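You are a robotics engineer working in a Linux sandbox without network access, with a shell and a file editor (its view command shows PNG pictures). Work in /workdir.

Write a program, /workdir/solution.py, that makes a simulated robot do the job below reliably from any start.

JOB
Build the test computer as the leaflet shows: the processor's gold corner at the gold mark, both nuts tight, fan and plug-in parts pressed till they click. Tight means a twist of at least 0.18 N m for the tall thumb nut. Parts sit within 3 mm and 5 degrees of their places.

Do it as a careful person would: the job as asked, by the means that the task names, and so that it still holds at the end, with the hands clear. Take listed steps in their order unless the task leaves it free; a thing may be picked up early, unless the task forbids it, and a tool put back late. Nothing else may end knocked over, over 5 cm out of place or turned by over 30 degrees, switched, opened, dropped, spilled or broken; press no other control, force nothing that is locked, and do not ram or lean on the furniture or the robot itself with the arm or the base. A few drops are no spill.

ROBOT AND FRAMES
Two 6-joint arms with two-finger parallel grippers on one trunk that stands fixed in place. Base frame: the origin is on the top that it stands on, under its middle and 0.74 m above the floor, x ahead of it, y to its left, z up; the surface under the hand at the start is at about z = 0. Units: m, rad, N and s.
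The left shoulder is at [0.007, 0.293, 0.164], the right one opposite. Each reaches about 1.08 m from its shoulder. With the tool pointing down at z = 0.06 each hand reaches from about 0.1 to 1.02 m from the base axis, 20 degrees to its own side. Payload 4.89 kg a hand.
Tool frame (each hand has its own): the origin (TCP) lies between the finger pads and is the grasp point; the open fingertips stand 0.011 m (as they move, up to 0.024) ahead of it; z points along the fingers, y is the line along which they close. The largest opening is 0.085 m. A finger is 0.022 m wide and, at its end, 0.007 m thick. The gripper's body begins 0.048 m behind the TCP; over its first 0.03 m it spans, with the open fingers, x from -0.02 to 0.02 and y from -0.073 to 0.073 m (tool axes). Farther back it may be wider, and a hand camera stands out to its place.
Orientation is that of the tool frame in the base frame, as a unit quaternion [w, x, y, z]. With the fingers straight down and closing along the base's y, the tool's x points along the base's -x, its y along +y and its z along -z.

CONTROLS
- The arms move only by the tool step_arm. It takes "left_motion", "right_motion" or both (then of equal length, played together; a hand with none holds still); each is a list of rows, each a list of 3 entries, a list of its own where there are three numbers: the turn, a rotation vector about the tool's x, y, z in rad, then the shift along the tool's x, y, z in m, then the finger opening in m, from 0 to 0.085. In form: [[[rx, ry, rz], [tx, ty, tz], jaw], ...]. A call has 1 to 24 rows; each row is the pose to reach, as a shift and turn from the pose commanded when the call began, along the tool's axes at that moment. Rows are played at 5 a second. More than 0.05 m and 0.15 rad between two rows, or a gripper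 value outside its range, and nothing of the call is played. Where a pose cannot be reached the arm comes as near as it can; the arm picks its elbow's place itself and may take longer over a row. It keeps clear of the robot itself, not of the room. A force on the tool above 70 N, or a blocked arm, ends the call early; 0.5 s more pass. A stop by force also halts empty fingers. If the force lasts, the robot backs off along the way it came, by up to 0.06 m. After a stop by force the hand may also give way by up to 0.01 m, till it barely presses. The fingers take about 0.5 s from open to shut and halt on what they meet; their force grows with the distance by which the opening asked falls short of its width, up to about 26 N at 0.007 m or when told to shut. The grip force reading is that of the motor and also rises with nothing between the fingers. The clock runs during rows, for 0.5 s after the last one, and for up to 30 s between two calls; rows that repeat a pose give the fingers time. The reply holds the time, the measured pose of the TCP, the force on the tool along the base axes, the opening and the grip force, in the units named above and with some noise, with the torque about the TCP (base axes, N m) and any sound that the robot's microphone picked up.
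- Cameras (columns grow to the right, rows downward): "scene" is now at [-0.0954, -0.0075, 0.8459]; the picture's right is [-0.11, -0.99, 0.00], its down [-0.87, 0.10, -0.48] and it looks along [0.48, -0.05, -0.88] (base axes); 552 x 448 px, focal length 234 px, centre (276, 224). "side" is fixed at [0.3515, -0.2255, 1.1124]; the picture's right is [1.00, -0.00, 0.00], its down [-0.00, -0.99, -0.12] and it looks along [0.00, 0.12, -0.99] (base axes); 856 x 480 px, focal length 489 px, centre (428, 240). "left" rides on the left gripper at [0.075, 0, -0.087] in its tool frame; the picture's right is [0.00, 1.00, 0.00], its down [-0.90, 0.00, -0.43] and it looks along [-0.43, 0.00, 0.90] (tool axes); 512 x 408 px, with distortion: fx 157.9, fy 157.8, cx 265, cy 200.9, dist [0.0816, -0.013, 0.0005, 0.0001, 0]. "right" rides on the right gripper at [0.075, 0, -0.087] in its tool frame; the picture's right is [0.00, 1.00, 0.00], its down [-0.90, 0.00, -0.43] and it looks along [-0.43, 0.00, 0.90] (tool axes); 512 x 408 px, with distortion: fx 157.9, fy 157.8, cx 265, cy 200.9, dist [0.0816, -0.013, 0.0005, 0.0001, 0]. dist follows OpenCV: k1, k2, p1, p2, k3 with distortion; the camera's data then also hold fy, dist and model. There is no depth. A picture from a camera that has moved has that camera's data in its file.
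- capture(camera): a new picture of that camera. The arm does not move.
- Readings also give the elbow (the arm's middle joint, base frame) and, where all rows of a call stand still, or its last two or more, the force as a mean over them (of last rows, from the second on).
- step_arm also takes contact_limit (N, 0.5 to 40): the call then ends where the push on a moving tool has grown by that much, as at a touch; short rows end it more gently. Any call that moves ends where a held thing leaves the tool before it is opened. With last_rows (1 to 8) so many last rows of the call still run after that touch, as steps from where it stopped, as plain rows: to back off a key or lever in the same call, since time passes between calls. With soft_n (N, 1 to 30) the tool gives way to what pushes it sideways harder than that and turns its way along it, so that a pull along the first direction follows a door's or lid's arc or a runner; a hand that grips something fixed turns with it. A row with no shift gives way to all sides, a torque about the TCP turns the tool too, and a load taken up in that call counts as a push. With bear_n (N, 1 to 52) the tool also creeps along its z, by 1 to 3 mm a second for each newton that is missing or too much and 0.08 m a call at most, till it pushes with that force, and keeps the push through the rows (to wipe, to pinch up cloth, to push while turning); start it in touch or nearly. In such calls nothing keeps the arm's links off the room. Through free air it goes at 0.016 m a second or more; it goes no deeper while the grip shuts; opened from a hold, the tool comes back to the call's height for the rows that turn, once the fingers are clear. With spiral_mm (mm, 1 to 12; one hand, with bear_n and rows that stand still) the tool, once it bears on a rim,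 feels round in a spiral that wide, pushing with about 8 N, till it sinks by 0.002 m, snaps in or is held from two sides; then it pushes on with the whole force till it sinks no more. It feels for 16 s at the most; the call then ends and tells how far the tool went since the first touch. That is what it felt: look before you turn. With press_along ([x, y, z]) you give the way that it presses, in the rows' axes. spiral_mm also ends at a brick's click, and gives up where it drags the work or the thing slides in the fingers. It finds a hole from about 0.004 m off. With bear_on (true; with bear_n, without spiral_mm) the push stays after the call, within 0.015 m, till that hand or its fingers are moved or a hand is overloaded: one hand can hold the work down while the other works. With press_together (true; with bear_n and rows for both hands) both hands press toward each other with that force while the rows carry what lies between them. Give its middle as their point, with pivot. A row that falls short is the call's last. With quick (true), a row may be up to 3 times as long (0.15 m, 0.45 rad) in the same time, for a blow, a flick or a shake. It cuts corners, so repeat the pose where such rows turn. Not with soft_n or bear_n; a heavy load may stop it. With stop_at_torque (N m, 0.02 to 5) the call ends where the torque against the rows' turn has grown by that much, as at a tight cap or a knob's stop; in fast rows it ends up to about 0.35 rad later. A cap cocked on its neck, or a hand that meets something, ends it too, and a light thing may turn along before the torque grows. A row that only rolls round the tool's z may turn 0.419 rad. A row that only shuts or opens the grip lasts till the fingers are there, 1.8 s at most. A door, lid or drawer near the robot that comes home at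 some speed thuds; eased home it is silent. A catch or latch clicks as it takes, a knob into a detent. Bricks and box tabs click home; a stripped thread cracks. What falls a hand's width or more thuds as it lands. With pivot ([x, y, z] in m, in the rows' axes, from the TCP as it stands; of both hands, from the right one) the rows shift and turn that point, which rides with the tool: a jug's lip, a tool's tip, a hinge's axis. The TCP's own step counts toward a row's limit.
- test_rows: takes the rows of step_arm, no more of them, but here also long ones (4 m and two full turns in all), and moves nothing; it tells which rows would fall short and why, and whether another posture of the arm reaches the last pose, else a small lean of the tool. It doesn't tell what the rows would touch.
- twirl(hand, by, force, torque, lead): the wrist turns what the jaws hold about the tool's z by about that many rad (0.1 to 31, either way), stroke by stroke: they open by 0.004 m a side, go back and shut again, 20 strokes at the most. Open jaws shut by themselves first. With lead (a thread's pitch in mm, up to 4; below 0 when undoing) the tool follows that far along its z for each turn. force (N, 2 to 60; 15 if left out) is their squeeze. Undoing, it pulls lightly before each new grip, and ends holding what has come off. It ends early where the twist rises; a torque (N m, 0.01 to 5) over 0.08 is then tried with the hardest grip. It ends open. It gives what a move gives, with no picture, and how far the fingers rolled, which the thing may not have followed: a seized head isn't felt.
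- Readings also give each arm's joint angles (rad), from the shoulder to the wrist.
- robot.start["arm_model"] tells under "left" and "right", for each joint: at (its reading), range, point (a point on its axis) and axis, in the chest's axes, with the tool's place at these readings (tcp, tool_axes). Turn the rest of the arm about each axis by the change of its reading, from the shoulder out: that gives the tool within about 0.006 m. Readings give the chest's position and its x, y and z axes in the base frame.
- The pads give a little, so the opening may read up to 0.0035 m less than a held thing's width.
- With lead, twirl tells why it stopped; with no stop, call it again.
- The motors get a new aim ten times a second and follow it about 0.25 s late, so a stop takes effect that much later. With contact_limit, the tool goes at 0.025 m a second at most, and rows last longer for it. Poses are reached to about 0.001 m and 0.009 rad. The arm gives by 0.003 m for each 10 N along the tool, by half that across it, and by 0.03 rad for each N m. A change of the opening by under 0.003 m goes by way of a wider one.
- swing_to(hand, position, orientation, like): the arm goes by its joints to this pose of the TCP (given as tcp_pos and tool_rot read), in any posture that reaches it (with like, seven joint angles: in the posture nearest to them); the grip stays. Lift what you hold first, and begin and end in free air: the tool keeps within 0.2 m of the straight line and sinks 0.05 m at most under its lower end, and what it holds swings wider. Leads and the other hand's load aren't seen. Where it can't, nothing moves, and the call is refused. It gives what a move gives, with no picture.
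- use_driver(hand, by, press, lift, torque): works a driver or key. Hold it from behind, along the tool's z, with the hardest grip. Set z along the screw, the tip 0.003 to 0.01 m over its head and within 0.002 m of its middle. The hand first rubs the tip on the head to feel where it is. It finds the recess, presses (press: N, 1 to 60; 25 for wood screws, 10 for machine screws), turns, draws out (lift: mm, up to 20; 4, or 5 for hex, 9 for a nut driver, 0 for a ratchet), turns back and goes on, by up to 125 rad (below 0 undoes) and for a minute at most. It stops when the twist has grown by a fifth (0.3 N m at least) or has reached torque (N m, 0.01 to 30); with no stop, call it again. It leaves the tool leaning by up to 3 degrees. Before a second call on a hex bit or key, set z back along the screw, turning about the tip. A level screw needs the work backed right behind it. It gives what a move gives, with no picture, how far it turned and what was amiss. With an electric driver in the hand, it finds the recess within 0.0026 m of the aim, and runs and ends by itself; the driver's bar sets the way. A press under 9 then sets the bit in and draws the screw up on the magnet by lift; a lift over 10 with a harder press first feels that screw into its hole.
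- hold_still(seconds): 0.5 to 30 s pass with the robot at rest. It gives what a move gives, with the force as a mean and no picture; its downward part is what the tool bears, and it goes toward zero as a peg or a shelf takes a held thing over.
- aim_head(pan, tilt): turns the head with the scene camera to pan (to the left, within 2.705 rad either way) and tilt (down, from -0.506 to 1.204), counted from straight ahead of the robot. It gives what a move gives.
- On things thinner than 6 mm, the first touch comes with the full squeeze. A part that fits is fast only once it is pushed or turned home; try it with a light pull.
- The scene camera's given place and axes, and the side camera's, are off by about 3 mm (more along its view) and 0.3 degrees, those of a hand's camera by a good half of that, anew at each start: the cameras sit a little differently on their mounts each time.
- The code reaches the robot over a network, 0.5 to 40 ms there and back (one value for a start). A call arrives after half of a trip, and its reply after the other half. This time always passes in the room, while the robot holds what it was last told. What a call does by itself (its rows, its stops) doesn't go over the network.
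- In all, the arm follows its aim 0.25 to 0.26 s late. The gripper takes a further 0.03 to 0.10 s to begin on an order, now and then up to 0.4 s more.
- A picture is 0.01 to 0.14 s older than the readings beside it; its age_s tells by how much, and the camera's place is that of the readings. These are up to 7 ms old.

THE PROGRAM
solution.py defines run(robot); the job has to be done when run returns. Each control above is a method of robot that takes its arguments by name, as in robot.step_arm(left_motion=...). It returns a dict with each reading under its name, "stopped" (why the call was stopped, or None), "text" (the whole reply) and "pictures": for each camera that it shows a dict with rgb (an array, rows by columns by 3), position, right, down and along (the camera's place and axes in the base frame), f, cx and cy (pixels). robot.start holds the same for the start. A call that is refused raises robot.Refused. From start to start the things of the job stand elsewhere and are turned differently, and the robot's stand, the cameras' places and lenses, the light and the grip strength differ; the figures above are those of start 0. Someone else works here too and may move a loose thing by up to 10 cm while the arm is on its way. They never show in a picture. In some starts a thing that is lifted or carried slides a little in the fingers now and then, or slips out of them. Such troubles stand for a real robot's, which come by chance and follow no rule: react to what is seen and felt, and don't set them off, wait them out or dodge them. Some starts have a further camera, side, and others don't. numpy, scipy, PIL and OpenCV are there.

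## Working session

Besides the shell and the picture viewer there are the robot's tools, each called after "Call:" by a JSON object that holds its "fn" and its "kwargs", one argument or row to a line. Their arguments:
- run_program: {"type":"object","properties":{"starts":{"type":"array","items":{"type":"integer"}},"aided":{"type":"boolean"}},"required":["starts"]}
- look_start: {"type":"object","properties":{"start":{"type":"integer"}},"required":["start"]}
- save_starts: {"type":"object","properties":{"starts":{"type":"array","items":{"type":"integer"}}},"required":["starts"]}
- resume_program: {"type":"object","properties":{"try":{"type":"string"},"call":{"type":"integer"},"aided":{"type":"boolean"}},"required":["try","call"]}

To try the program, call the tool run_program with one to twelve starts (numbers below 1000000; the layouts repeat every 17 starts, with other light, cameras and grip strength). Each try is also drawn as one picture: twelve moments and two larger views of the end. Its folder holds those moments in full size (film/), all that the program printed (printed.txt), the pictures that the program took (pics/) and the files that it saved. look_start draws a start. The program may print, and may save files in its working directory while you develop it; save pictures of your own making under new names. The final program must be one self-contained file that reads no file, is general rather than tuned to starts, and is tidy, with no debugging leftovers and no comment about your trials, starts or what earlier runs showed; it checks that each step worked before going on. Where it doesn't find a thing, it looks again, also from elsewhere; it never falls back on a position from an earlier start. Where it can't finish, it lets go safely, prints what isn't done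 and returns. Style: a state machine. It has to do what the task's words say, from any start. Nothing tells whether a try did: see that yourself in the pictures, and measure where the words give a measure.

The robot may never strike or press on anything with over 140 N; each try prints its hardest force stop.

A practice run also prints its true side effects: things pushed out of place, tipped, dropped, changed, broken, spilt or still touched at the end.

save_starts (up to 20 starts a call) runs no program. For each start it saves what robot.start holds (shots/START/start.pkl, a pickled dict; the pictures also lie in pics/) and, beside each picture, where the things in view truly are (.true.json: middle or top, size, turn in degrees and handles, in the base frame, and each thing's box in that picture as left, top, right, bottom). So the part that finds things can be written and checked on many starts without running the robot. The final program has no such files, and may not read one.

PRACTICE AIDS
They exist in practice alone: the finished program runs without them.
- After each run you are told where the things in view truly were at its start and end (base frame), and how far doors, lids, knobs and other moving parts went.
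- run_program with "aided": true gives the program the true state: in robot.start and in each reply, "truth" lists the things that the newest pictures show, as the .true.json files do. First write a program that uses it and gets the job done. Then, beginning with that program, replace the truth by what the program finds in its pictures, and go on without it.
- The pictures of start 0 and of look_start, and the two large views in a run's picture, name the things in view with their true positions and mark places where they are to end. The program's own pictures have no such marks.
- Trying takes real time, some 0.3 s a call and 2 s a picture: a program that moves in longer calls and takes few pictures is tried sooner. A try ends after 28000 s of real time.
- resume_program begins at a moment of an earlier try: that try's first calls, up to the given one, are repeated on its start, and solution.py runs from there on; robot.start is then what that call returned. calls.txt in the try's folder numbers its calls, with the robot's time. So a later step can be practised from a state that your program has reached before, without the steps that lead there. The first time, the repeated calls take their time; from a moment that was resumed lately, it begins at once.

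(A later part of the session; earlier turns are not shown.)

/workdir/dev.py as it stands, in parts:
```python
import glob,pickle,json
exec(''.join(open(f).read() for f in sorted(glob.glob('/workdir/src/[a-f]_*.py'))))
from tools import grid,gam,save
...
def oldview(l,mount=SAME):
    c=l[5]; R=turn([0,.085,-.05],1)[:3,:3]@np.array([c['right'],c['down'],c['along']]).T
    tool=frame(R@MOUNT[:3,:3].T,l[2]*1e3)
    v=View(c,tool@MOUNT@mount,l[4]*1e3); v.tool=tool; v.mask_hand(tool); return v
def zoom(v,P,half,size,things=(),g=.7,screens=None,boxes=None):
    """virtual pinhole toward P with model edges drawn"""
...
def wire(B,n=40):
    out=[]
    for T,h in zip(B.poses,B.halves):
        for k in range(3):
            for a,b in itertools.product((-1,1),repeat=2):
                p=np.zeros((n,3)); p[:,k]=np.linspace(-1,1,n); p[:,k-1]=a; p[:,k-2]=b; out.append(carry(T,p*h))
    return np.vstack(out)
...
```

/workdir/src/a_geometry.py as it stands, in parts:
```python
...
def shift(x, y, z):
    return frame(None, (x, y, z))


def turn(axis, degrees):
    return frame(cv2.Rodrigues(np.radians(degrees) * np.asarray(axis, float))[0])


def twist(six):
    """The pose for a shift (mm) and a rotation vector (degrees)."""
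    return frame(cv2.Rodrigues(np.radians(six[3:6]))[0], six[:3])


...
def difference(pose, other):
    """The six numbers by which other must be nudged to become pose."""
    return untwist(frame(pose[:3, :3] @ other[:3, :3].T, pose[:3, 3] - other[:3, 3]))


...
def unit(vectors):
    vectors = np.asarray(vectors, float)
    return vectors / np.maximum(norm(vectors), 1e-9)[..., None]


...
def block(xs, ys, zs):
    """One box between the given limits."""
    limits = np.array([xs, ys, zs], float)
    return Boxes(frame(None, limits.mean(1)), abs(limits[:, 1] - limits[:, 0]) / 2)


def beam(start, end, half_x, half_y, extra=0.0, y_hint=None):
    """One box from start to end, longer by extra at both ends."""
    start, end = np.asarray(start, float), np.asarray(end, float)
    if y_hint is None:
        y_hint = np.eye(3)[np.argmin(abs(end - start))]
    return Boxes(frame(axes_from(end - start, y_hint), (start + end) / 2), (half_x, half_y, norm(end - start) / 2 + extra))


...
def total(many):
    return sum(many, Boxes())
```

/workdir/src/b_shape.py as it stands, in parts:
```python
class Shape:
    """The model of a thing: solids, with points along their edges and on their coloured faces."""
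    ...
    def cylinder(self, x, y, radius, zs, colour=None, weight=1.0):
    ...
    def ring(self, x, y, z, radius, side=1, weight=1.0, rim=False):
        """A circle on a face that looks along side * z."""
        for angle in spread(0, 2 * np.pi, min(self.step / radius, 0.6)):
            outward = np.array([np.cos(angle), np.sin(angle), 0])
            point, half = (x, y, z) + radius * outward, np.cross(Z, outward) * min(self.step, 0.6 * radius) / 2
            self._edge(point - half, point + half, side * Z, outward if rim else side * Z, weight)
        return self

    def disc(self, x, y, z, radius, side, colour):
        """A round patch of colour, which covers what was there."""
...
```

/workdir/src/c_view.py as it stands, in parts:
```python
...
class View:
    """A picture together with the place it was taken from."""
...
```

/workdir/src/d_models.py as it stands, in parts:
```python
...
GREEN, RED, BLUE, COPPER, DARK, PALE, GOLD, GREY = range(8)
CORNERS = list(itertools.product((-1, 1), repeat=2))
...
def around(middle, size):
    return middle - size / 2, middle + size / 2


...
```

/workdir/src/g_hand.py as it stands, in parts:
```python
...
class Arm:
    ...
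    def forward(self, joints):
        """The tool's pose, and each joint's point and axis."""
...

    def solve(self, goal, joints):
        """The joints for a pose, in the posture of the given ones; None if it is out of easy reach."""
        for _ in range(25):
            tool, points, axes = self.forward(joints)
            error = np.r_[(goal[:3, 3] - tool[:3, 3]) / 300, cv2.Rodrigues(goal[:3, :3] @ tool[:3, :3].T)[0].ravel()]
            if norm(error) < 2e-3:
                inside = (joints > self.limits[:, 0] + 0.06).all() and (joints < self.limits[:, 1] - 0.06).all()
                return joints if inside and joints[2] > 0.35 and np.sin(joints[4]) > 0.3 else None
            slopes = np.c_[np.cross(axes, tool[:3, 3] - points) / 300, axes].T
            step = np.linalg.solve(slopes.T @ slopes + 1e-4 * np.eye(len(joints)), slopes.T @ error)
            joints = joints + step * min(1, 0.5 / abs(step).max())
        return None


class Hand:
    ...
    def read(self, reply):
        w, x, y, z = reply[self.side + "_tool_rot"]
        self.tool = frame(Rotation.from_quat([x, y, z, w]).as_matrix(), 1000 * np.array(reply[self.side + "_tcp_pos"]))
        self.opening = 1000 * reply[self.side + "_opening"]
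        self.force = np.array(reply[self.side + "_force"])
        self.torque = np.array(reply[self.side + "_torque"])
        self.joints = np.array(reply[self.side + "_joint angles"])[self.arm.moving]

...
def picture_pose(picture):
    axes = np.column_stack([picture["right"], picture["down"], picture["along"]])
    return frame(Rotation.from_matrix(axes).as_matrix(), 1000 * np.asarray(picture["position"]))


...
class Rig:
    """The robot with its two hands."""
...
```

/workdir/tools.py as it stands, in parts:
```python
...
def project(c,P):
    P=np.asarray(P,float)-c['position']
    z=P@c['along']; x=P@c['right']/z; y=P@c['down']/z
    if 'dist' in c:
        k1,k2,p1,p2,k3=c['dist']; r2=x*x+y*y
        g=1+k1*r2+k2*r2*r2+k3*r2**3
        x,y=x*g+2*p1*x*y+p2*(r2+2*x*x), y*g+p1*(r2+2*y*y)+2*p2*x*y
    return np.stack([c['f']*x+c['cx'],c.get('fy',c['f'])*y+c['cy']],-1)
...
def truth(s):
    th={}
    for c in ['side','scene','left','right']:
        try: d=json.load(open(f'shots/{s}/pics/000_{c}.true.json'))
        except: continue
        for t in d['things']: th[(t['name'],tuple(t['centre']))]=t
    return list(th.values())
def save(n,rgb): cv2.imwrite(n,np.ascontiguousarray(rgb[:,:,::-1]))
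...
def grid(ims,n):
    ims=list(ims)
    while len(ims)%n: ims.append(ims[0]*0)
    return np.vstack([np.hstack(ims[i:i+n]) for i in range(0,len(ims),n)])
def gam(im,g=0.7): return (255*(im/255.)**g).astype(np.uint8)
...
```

Call:
{"fn": "run_program", "kwargs": {
  "starts": [0,1,2,3,4,5],
  "aided": true
}}

```text
start 0: the program ran to its end; ended at 32 s after 4 calls; force stops 0; side effects: none; picture: runs/005_start0/film.png
truly, at the start (base frame, m): salvaged processor middle [0.265, 0.105, 0.02], turned -90.0 degrees; copper block middle [0.265, 0.175, 0.022], turned -90.0 degrees; finned cooler middle [0.176, -0.074, 0.019], turned -108.0 degrees; backup battery middle [0.356, -0.438, 0.019], turned -13.0 degrees; tall thumb nut middle [0.386, 0.081, 0.027], turned -56.0 degrees; tall thumb nut middle [0.467, 0.146, 0.027], turned 148.0 degrees; cooling fan middle [0.367, 0.185, 0.021], turned -54.0 degrees; memory module middle [0.315, -0.314, 0.025], turned -90.0 degrees; memory module middle [0.315, -0.274, 0.025], turned -90.0 degrees; memory module middle [0.315, -0.354, 0.025], turned -90.0 degrees; memory module middle [0.315, -0.394, 0.025], turned -90.0 degrees; network card middle [0.573, -0.411, 0.006], turned 25.0 degrees; buzzer middle [0.182, 0.061, 0.008], turned 117.0 degrees; disk drive middle [0.45, 0.24, 0.058], turned -90.0 degrees; leaflet middle [0.65, -0.057, 0.133], turned -91.0 degrees; computer kitting board middle [0.375, -0.085, 0.016], turned -90.0 degrees
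truly, at the end (base frame, m): salvaged processor middle [0.265, 0.105, 0.02], turned -90.0 degrees; copper block middle [0.265, 0.175, 0.022], turned -90.0 degrees; finned cooler middle [0.176, -0.074, 0.019], turned -108.0 degrees; backup battery middle [0.356, -0.438, 0.019], turned -13.0 degrees; tall thumb nut middle [0.386, 0.081, 0.027], turned -56.0 degrees; tall thumb nut middle [0.467, 0.146, 0.027], turned 148.0 degrees; cooling fan middle [0.367, 0.185, 0.021], turned -54.0 degrees; memory module middle [0.315, -0.314, 0.025], turned -90.0 degrees; memory module middle [0.315, -0.274, 0.025], turned -90.0 degrees; memory module middle [0.315, -0.354, 0.025], turned -90.0 degrees; memory module middle [0.315, -0.394, 0.025], turned -90.0 degrees; network card middle [0.573, -0.411, 0.006], turned 25.0 degrees; buzzer middle [0.182, 0.061, 0.008], turned 117.0 degrees; disk drive middle [0.45, 0.24, 0.058], turned -90.0 degrees; leaflet middle [0.65, -0.057, 0.133], turned -91.0 degrees; computer kitting board middle [0.375, -0.085, 0.016], turned -90.0 degrees
begin 3637.650776863098 1813 2 vm
4.92427134513855
9.83581018447876
15.289835691452026
16.384268760681152
end 3654.035077571869

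start 1: the program ran to its end; ended at 32 s after 4 calls; force stops 0; side effects: none; picture: runs/005_start1/film.png
truly, at the start (base frame, m): salvaged processor middle [0.215, 0.155, 0.02], turned -90.0 degrees; copper block middle [0.215, 0.225, 0.022], turned -90.0 degrees; finned cooler middle [0.435, 0.123, 0.027], turned 102.0 degrees; backup battery middle [0.223, -0.4, 0.019], turned 16.0 degrees; tall thumb nut middle [0.365, 0.155, 0.027], turned 90.0 degrees; tall thumb nut middle [0.435, 0.238, 0.027], turned 44.0 degrees; cooling fan middle [0.344, 0.389, 0.008], turned 171.0 degrees; memory module middle [0.265, -0.264, 0.025], turned -90.0 degrees; memory module middle [0.265, -0.224, 0.025], turned -90.0 degrees; memory module middle [0.265, -0.304, 0.025], turned -90.0 degrees; memory module middle [0.265, -0.344, 0.025], turned -90.0 degrees; network card middle [0.345, -0.396, 0.014], turned 154.0 degrees; buzzer middle [0.136, 0.206, 0.008], turned 77.0 degrees; disk drive middle [0.4, 0.29, 0.058], turned -90.0 degrees; leaflet middle [0.612, -0.027, 0.133], turned -94.0 degrees; computer kitting board middle [0.325, -0.035, 0.016], turned -90.0 degrees
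truly, at the end (base frame, m): salvaged processor middle [0.215, 0.155, 0.02], turned -90.0 degrees; copper block middle [0.215, 0.225, 0.022], turned -90.0 degrees; finned cooler middle [0.435, 0.123, 0.027], turned 102.0 degrees; backup battery middle [0.223, -0.4, 0.019], turned 16.0 degrees; tall thumb nut middle [0.365, 0.155, 0.027], turned 90.0 degrees; tall thumb nut middle [0.435, 0.238, 0.027], turned 44.0 degrees; cooling fan middle [0.344, 0.389, 0.008], turned 171.0 degrees; memory module middle [0.265, -0.264, 0.025], turned -90.0 degrees; memory module middle [0.265, -0.224, 0.025], turned -90.0 degrees; memory module middle [0.265, -0.304, 0.025], turned -90.0 degrees; memory module middle [0.265, -0.344, 0.025], turned -90.0 degrees; network card middle [0.345, -0.396, 0.014], turned 154.0 degrees; buzzer middle [0.136, 0.206, 0.008], turned 77.0 degrees; disk drive middle [0.4, 0.29, 0.058], turned -90.0 degrees; leaflet middle [0.612, -0.027, 0.133], turned -94.0 degrees; computer kitting board middle [0.325, -0.035, 0.016], turned -90.0 degrees
begin 3638.276202917099 1821 2 vm
5.933258295059204
10.83937382698059
15.631760120391846
16.78899908065796
end 3655.0652425289154

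start 2: the program ran to its end; ended at 32 s after 4 calls; force stops 0; side effects: none; picture: runs/005_start2/film.png
truly, at the start (base frame, m): salvaged processor middle [0.165, 0.105, 0.02], turned -90.0 degrees; copper block middle [0.165, 0.175, 0.022], turned -90.0 degrees; finned cooler middle [0.24, 0.14, 0.037], turned -90.0 degrees; backup battery middle [0.369, -0.217, 0.019], turned 96.0 degrees; tall thumb nut middle [0.343, 0.115, 0.027], turned 103.0 degrees; tall thumb nut middle [0.315, 0.165, 0.027], turned 90.0 degrees; cooling fan middle [0.189, 0.269, 0.022], turned 55.0 degrees; memory module middle [0.215, -0.314, 0.025], turned -90.0 degrees; memory module middle [0.215, -0.274, 0.025], turned -90.0 degrees; memory module middle [0.215, -0.354, 0.025], turned -90.0 degrees; memory module middle [0.215, -0.394, 0.025], turned -90.0 degrees; network card middle [0.387, -0.394, 0.014], turned 95.0 degrees; buzzer middle [0.086, -0.033, 0.009], turned 40.0 degrees; disk drive middle [0.35, 0.24, 0.058], turned -90.0 degrees; leaflet middle [0.577, -0.083, 0.133], turned -90.0 degrees; computer kitting board middle [0.275, -0.085, 0.016], turned -90.0 degrees
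truly, at the end (base frame, m): salvaged processor middle [0.165, 0.105, 0.02], turned -90.0 degrees; copper block middle [0.165, 0.175, 0.022], turned -90.0 degrees; finned cooler middle [0.24, 0.14, 0.037], turned -90.0 degrees; backup battery middle [0.369, -0.217, 0.019], turned 96.0 degrees; tall thumb nut middle [0.343, 0.115, 0.027], turned 103.0 degrees; tall thumb nut middle [0.315, 0.165, 0.027], turned 90.0 degrees; cooling fan middle [0.189, 0.269, 0.022], turned 55.0 degrees; memory module middle [0.215, -0.314, 0.025], turned -90.0 degrees; memory module middle [0.215, -0.274, 0.025], turned -90.0 degrees; memory module middle [0.215, -0.354, 0.025], turned -90.0 degrees; memory module middle [0.215, -0.394, 0.025], turned -90.0 degrees; network card middle [0.387, -0.394, 0.014], turned 95.0 degrees; buzzer middle [0.086, -0.033, 0.009], turned 40.0 degrees; disk drive middle [0.35, 0.24, 0.058], turned -90.0 degrees; leaflet middle [0.577, -0.083, 0.133], turned -90.0 degrees; computer kitting board middle [0.275, -0.085, 0.016], turned -90.0 degrees
begin 3619.775792121887 1805 2 vm
4.914824485778809
12.51974368095398
19.661667823791504
20.846036434173584
end 3640.621859550476

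start 3: the program ran to its end; ended at 32 s after 4 calls; force stops 0; side effects: none; picture: runs/005_start3/film.png
truly, at the start (base frame, m): salvaged processor middle [0.265, 0.105, 0.02], turned -90.0 degrees; copper block middle [0.265, 0.175, 0.022], turned -90.0 degrees; finned cooler middle [0.34, 0.14, 0.037], turned -90.0 degrees; backup battery middle [0.503, -0.268, 0.019], turned -127.0 degrees; tall thumb nut middle [0.476, 0.006, 0.027], turned 73.0 degrees; tall thumb nut middle [0.445, 0.159, 0.027], turned -76.0 degrees; cooling fan middle [0.374, 0.259, 0.021], turned 177.0 degrees; memory module middle [0.315, -0.314, 0.025], turned -90.0 degrees; memory module middle [0.315, -0.274, 0.025], turned -90.0 degrees; memory module middle [0.315, -0.354, 0.025], turned -90.0 degrees; memory module middle [0.315, -0.394, 0.025], turned -90.0 degrees; network card middle [0.457, -0.379, 0.015], turned -143.0 degrees; buzzer middle [0.454, 0.331, 0.009], turned -174.0 degrees; disk drive middle [0.45, 0.24, 0.058], turned -90.0 degrees; leaflet middle [0.668, -0.061, 0.133], turned -92.0 degrees; computer kitting board middle [0.375, -0.085, 0.016], turned -90.0 degrees
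truly, at the end (base frame, m): salvaged processor middle [0.265, 0.105, 0.02], turned -90.0 degrees; copper block middle [0.265, 0.175, 0.022], turned -90.0 degrees; finned cooler middle [0.34, 0.14, 0.037], turned -90.0 degrees; backup battery middle [0.503, -0.268, 0.019], turned -127.0 degrees; tall thumb nut middle [0.476, 0.006, 0.027], turned 73.0 degrees; tall thumb nut middle [0.445, 0.159, 0.027], turned -76.0 degrees; cooling fan middle [0.374, 0.259, 0.021], turned 177.0 degrees; memory module middle [0.315, -0.314, 0.025], turned -90.0 degrees; memory module middle [0.315, -0.274, 0.025], turned -90.0 degrees; memory module middle [0.315, -0.354, 0.025], turned -90.0 degrees; memory module middle [0.315, -0.394, 0.025], turned -90.0 degrees; network card middle [0.457, -0.379, 0.015], turned -143.0 degrees; buzzer middle [0.454, 0.331, 0.009], turned -174.0 degrees; disk drive middle [0.45, 0.24, 0.058], turned -90.0 degrees; leaflet middle [0.668, -0.061, 0.133], turned -92.0 degrees; computer kitting board middle [0.375, -0.085, 0.016], turned -90.0 degrees
begin 3617.920881986618 1797 2 vm
5.7245934009552
11.114250898361206
17.843619346618652
19.12516736984253
end 3637.0461008548737

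start 4: the program ran to its end; ended at 32 s after 4 calls; force stops 0; side effects: none; picture: runs/005_start4/film.png
truly, at the start (base frame, m): salvaged processor middle [0.215, 0.205, 0.02], turned -90.0 degrees; copper block middle [0.215, 0.275, 0.022], turned -90.0 degrees; finned cooler middle [0.464, 0.205, 0.027], turned 98.0 degrees; backup battery middle [0.485, -0.327, 0.017], turned 20.0 degrees; tall thumb nut middle [0.389, 0.188, 0.027], turned 110.0 degrees; tall thumb nut middle [0.309, 0.275, 0.027], turned 110.0 degrees; cooling fan middle [0.292, 0.428, 0.008], turned 87.0 degrees; memory module middle [0.265, -0.214, 0.025], turned -90.0 degrees; memory module middle [0.265, -0.174, 0.025], turned -90.0 degrees; memory module middle [0.265, -0.254, 0.025], turned -90.0 degrees; memory module middle [0.265, -0.294, 0.025], turned -90.0 degrees; network card middle [0.162, -0.207, 0.007], turned -79.0 degrees; buzzer middle [0.451, 0.134, 0.017], turned -18.0 degrees; disk drive middle [0.4, 0.34, 0.058], turned -90.0 degrees; leaflet middle [0.621, -0.022, 0.133], turned -89.0 degrees
truly, at the end (base frame, m): salvaged processor middle [0.215, 0.205, 0.02], turned -90.0 degrees; copper block middle [0.215, 0.275, 0.022], turned -90.0 degrees; finned cooler middle [0.464, 0.205, 0.027], turned 98.0 degrees; backup battery middle [0.485, -0.327, 0.017], turned 20.0 degrees; tall thumb nut middle [0.389, 0.188, 0.027], turned 110.0 degrees; tall thumb nut middle [0.309, 0.275, 0.027], turned 110.0 degrees; cooling fan middle [0.292, 0.428, 0.008], turned 87.0 degrees; memory module middle [0.265, -0.214, 0.025], turned -90.0 degrees; memory module middle [0.265, -0.174, 0.025], turned -90.0 degrees; memory module middle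 [0.265, -0.254, 0.025], turned -90.0 degrees; memory module middle [0.265, -0.294, 0.025], turned -90.0 degrees; network card middle [0.162, -0.207, 0.007], turned -79.0 degrees; buzzer middle [0.451, 0.134, 0.017], turned -18.0 degrees; disk drive middle [0.4, 0.34, 0.058], turned -90.0 degrees; leaflet middle [0.621, -0.022, 0.133], turned -89.0 degrees
begin 3617.5834414958954 1793 2 vm
5.3367979526519775
11.35476541519165
16.882832765579224
18.282838344573975
end 3635.866316318512

start 5: the program ran to its end; ended at 32 s after 4 calls; force stops 0; side effects: none; picture: runs/005_start5/film.png
truly, at the start (base frame, m): salvaged processor middle [0.165, 0.155, 0.02], turned -90.0 degrees; copper block middle [0.165, 0.225, 0.022], turned -90.0 degrees; finned cooler middle [0.362, 0.37, 0.024], turned -94.0 degrees; backup battery middle [0.468, -0.322, 0.011], turned 146.0 degrees; tall thumb nut middle [0.401, 0.084, 0.027], turned 164.0 degrees; tall thumb nut middle [0.436, 0.269, 0.019], turned -92.0 degrees; cooling fan middle [0.266, 0.337, 0.02], turned 162.0 degrees; memory module middle [0.215, -0.264, 0.025], turned -90.0 degrees; memory module middle [0.215, -0.224, 0.025], turned -90.0 degrees; memory module middle [0.215, -0.304, 0.025], turned -90.0 degrees; memory module middle [0.215, -0.344, 0.025], turned -90.0 degrees; network card middle [0.305, -0.446, 0.008], turned -97.0 degrees; buzzer middle [0.187, 0.32, 0.017], turned -109.0 degrees; disk drive middle [0.35, 0.29, 0.058], turned -90.0 degrees; leaflet middle [0.549, -0.037, 0.133], turned -88.0 degrees; computer kitting board middle [0.275, -0.035, 0.016], turned -90.0 degrees
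truly, at the end (base frame, m): salvaged processor middle [0.165, 0.155, 0.02], turned -90.0 degrees; copper block middle [0.165, 0.225, 0.022], turned -90.0 degrees; finned cooler middle [0.362, 0.37, 0.024], turned -94.0 degrees; backup battery middle [0.468, -0.322, 0.011], turned 146.0 degrees; tall thumb nut middle [0.401, 0.084, 0.027], turned 164.0 degrees; tall thumb nut middle [0.436, 0.269, 0.019], turned -92.0 degrees; cooling fan middle [0.266, 0.337, 0.02], turned 162.0 degrees; memory module middle [0.215, -0.264, 0.025], turned -90.0 degrees; memory module middle [0.215, -0.224, 0.025], turned -90.0 degrees; memory module middle [0.215, -0.304, 0.025], turned -90.0 degrees; memory module middle [0.215, -0.344, 0.025], turned -90.0 degrees; network card middle [0.305, -0.446, 0.008], turned -97.0 degrees; buzzer middle [0.187, 0.32, 0.017], turned -109.0 degrees; disk drive middle [0.35, 0.29, 0.058], turned -90.0 degrees; leaflet middle [0.549, -0.037, 0.133], turned -88.0 degrees; computer kitting board middle [0.275, -0.035, 0.016], turned -90.0 degrees
begin 3617.1143538951874 1785 2 vm
4.967225074768066
13.523271799087524
21.055124282836914
22.208368062973022
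end 3639.322761774063
```

```bash
cd /workdir; cat >> src/d_models.py <<'EOF'


def kit_shape():
    """The kitting board with its holders."""
    shape = Shape(step=4.0, face_step=20.0).box(around(45, 300), around(0, 760), (0, 8), GREY, weight=0.5)
    shape.box((-90, 90), (-130, 130), (8, 18), weight=0)
    for i, j in CORNERS:
        shape.box(sorted((91 * i, 97 * i)), sorted((105 * j, 137 * j)), (8, 22), weight=0)
        shape.box(sorted((65 * i, 97 * i)), sorted((131 * j, 137 * j)), (8, 22), weight=0)
    holders = [(10, 225, 39.5, 39.5, 17.6), (10, 340, 31.6, 31.6, 17.5), (-65, 330, 15.7, 23.6, 19), (120, 325, 84, 26.6, 28),
               (105, -215, 17, 96.5, 30), (140, -320, 24, 59, 12.3)] + [(-15, -190 - 40 * k, 145.5, 18, 22) for k in range(4)]
    for x, y, length, width, top in holders:
        shape.box(around(x, length), around(y, width), (8, top))
    for y in (190, 260):
        shape.box(around(-65, 26), around(y, 26), (8, 18), weight=0)
    for y in (190, 250):
        shape.cylinder(85, y, 2.8, (8, 26.6))
    return shape


LEAN = turn(Y, 27)


def leaflet_shape():
    """The leaflet, which leans back on a strut; the origin is the middle of its foot."""
    shape = Shape(step=6.0, face_step=25.0).box((0, 2), around(0, 420), (0, 297), PALE)
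    return shape


BENCH = (block((-378, 462), (-600, 600), (-50, 0)) + block((464, 600), (-900, 1500), (0, 1500))
         + block((-900, 600), (-750, -615), (0, 1500)) + block((-200, 462), (640, 1500), (0, 280)))
MAST = (rod((0, 0, 0), (0, 0, 60), 55) + block((-90, 32), (-32, 32), (0, 110)) + beam((-70, 0, 100), (-95, 0, 800), 25, 25))
EOF
cat > /tmp/edit.py <<'EOF'
s=open('/workdir/src/g_hand.py').read()
s=s.replace('''    def solve(self, goal, joints):''','''    def links(self, joints):
        """Boxes round the foot, shoulder, upper arm, elbow, forearm and the three wrist housings."""
        tool, (foot, shoulder, elbow, wrist, middle, flange), axes = self.forward(joints)
        across, along = unit(shoulder - foot), tool[:3, 2]
        hinge = flange - 100 * along
        spans = [(foot - 164 * Z, foot + 70 * Z, 62), (foot, shoulder + 65 * across, 58), (shoulder, elbow + 131 * across, 48),
                 (elbow - 35 * across, elbow + 195 * across, 55), (elbow, wrist, 40), (wrist - 55 * across, middle, 40),
                 (middle + 0.55 * (middle - hinge), hinge, 40), (hinge - 55 * along, flange, 40)]
        hints = (across, Z, across, elbow - wrist, across, axes[4], across, axes[4])
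        return total(beam(start, end, half, half, y_hint=hint) for (start, end, half), hint in zip(spans, hints))

    def solve(self, goal, joints):''')
open('/workdir/src/g_hand.py','w').write(s)
s=open('/workdir/dev.py').read()
s=s.replace("src/[a-f]_*.py","src/[a-z]_*.py")
open('/workdir/dev.py','w').write(s)
EOF
python /tmp/edit.py
cat > m6.py <<'EOF'
from dev import *
from tools import truth
import time
class Fake: pass
ims=[]
for s in (0,8,11,5):
    d=pickle.load(open(f'shots/{s}/start.pkl','rb')); r=Fake(); r.start=d; rig=Rig(r)
    c=d['pictures']['side']; v=View(c,picture_pose(c)); T=truth(s)
    cu=[t for t in T if 'copper' in t['name']][0]['centre']; BED=shift(cu[0]*1e3+65,cu[1]*1e3-260,0)
    lf=[t for t in T if 'leaf' in t['name']][0]; LF=shift(lf['centre'][0]*1e3,lf['centre'][1]*1e3,0)@turn(Z,lf['yaw']+90)@shift(-96.5,0,0)@LEAN
    B=MAST+leaflet_shape().boxes.at(LF)+kit_shape().boxes.at(BED)
    for h in rig.hands:
        print(difference(h.arm.forward(h.joints)[0],h.tool)); B=B+h.arm.links(h.joints)
    im=cv2.resize(gam(v.rgb,.7),None,fx=1.15,fy=1.15,interpolation=cv2.INTER_CUBIC)
    for a,b in ((v.project(wire(B,120))+.5)*1.15).astype(int):
        if 0<=a<im.shape[1] and 0<=b<im.shape[0]: im[b,a]=(255,255,0)
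    ims.append(im)
save('v/a.png',grid(ims,2))
h=rig.left; t=time.time(); q=h.arm.solve(shift(300,0,50)@DOWN,h.joints); print(q,time.time()-t); t=time.time(); h.arm.links(q); print(time.time()-t)
EOF
python m6.py
```

```text
[ 0.15  0.29  0.47  0.02 -0.01  0.  ]
[-0.09 -0.5   0.04 -0.01  0.01  0.  ]
[ 0.03  0.2  -0.13  0.01  0.   -0.  ]
[ 0.08  0.18  0.35  0.04 -0.11 -0.01]
[ 0.43  0.37  0.55  0.02 -0.11 -0.01]
[ 0.7   0.1  -0.34 -0.01 -0.01  0.  ]
[-0.22  0.43 -0.61 -0.    0.11 -0.01]
[-0.2   0.33  0.52  0.01 -0.06 -0.  ]
[0.77 0.23 2.16 2.39 1.57 0.77] 0.004347801208496094
0.0020401477813720703
```

View /workdir/v/a.png

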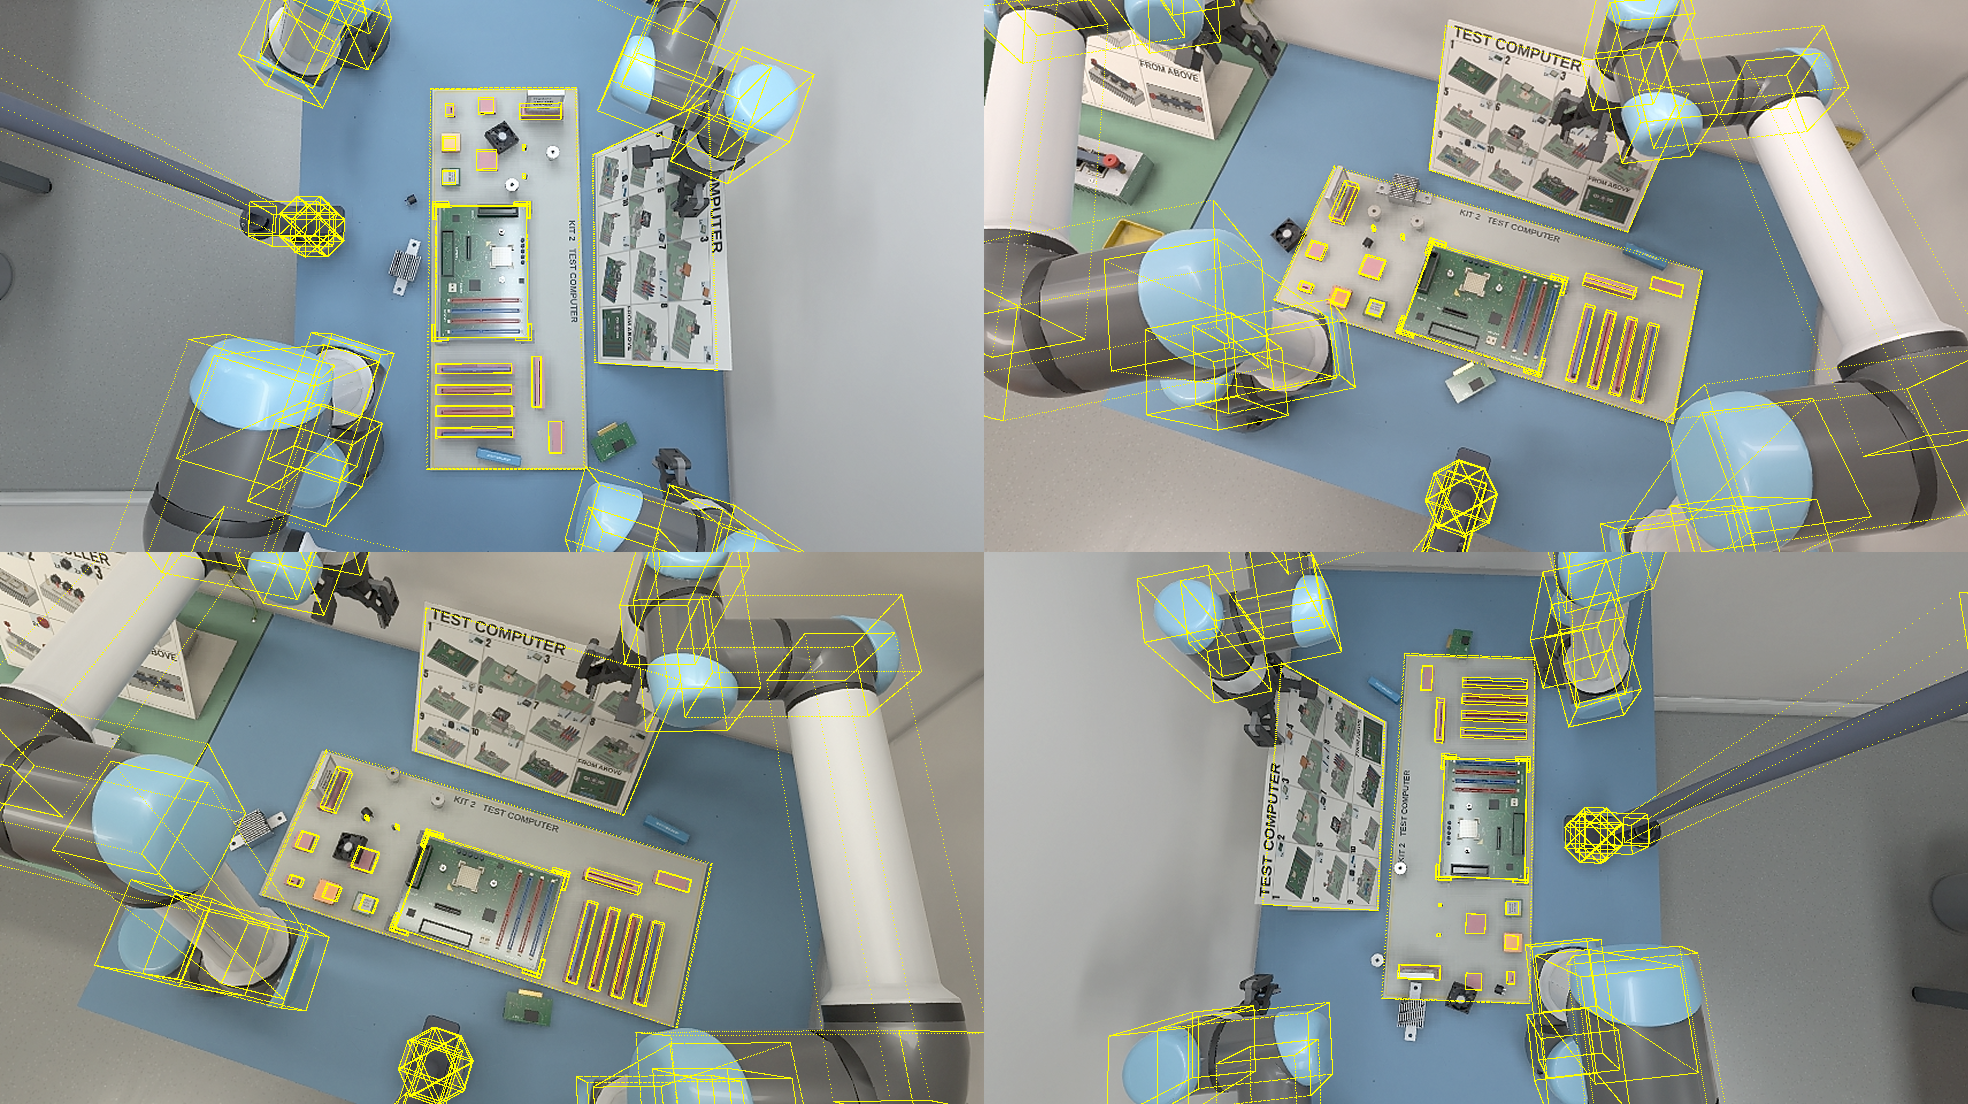

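```bash
cd /workdir; python - <<'EOF'
s=open('src/d_models.py').read()
s=s.replace("block((-90, 32), (-32, 32), (0, 110))","block((-90, 78), (-28, 28), (60, 105))")
s+='''

def processor_shape():
    return (Shape(1.5).box(around(0, 37.5), around(0, 37.5), (0, 1.6), GREEN)
            .box(around(0, 30.5), around(0, 30.5), (1.6, 4.8), GREY))


def copper_shape():
    return Shape().box(around(0, 37.4), around(0, 37.4), (0, 8), COPPER)


def cooler_shape():
    shape = Shape(2.5, 5.0).box(around(0, 50), around(0, 50), (0, 30), GREY)
    for side in (-1, 1):
        shape.box(around(0, 22), sorted((25 * side, 57 * side)), (0, 4.8), PALE).ring(0, 47 * side, 4.8, 3.8)
    for i, j in CORNERS:
        shape.cylinder(20 * i, 20 * j, 1.5, (30, 37), weight=0.5)
    return shape


def nut_shape():
    shape = Shape(1.5, 3.0).cylinder(0, 0, 12.7, (28, 38), PALE).cylinder(0, 0, 6, (0, 28), GREY)
    return shape.ring(0, 0, 38, 3.5).disc(0, 0, 38, 3.5, 1, DARK)


def fan_shape():
    shape = Shape(2.0, 5.0).box(around(0, 50), around(0, 50), (0, 15), DARK)
    return shape.ring(0, 0, 15, 8).disc(0, 0, 15, 8, 1, PALE)


def memory_shape(colour):
    return (Shape(3.0, 6.0).box(around(0, 127), around(0, 6), (8, 34), colour)
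            .box(around(0, 133), around(0, 1.4), (0, 33), GREEN, weight=0.5))


def card_shape():
    shape = Shape(2.0, 5.0).box(around(0, 1.6), around(0, 80), (8, 53), GREEN)
    shape.box(around(0, 1.6), around(0, 41), (0, 8), GOLD)
    return shape.box((-14.8, -0.8), (22, 40), (35, 50), PALE)


def buzzer_shape():
    shape = Shape(1.2, 3.0).cylinder(0, 0, 8.3, (8, 23), DARK)
    return shape.cylinder(0, 4, 0.9, (0, 8)).cylinder(0, -4, 0.9, (0, 8))


def battery_shape():
    return Shape(2.5, 5.0).box(around(0, 18), around(0, 85), (0, 21), BLUE)


def disk_shape():
    return Shape(3.0, 8.0).box(around(0, 70), around(0, 12), (0, 100), GREY)
'''
open('src/d_models.py','w').write(s)
EOF
cat > m7.py <<'EOF'
from dev import *
L=pickle.load(open('runs/003_start0/log.pkl','rb'))
M=twist(np.array([1.66,1.56,.1,-.06,.035,.05])); MR=pickle.load(open('MR.pkl','rb'))
def VV(*tags,M=M): return [oldview(l,M) for l in L if l[0] in tags]
ims=[]
for tag,P,h,m in (('cpu',(265,105,20),30,M),('cooler',(176,-74,20),62,M),('nut',(467,146,30),28,M),('fan',(367,185,21),40,M),('mem',(315,-300,25),80,MR),('card',(573,-411,6),55,MR),('buzzer',(182,61,8),18,M),('bat',(384,-428,19),55,MR),('disk',(450,240,60),70,M)):
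    V=VV(tag,M=m); ims+=[zoom(v,P,h,380,g=.8) for v in (V[0],V[-1])]
save('v/a.png',grid(ims,5))
EOF
python m7.py
```

```text
(no output)
```

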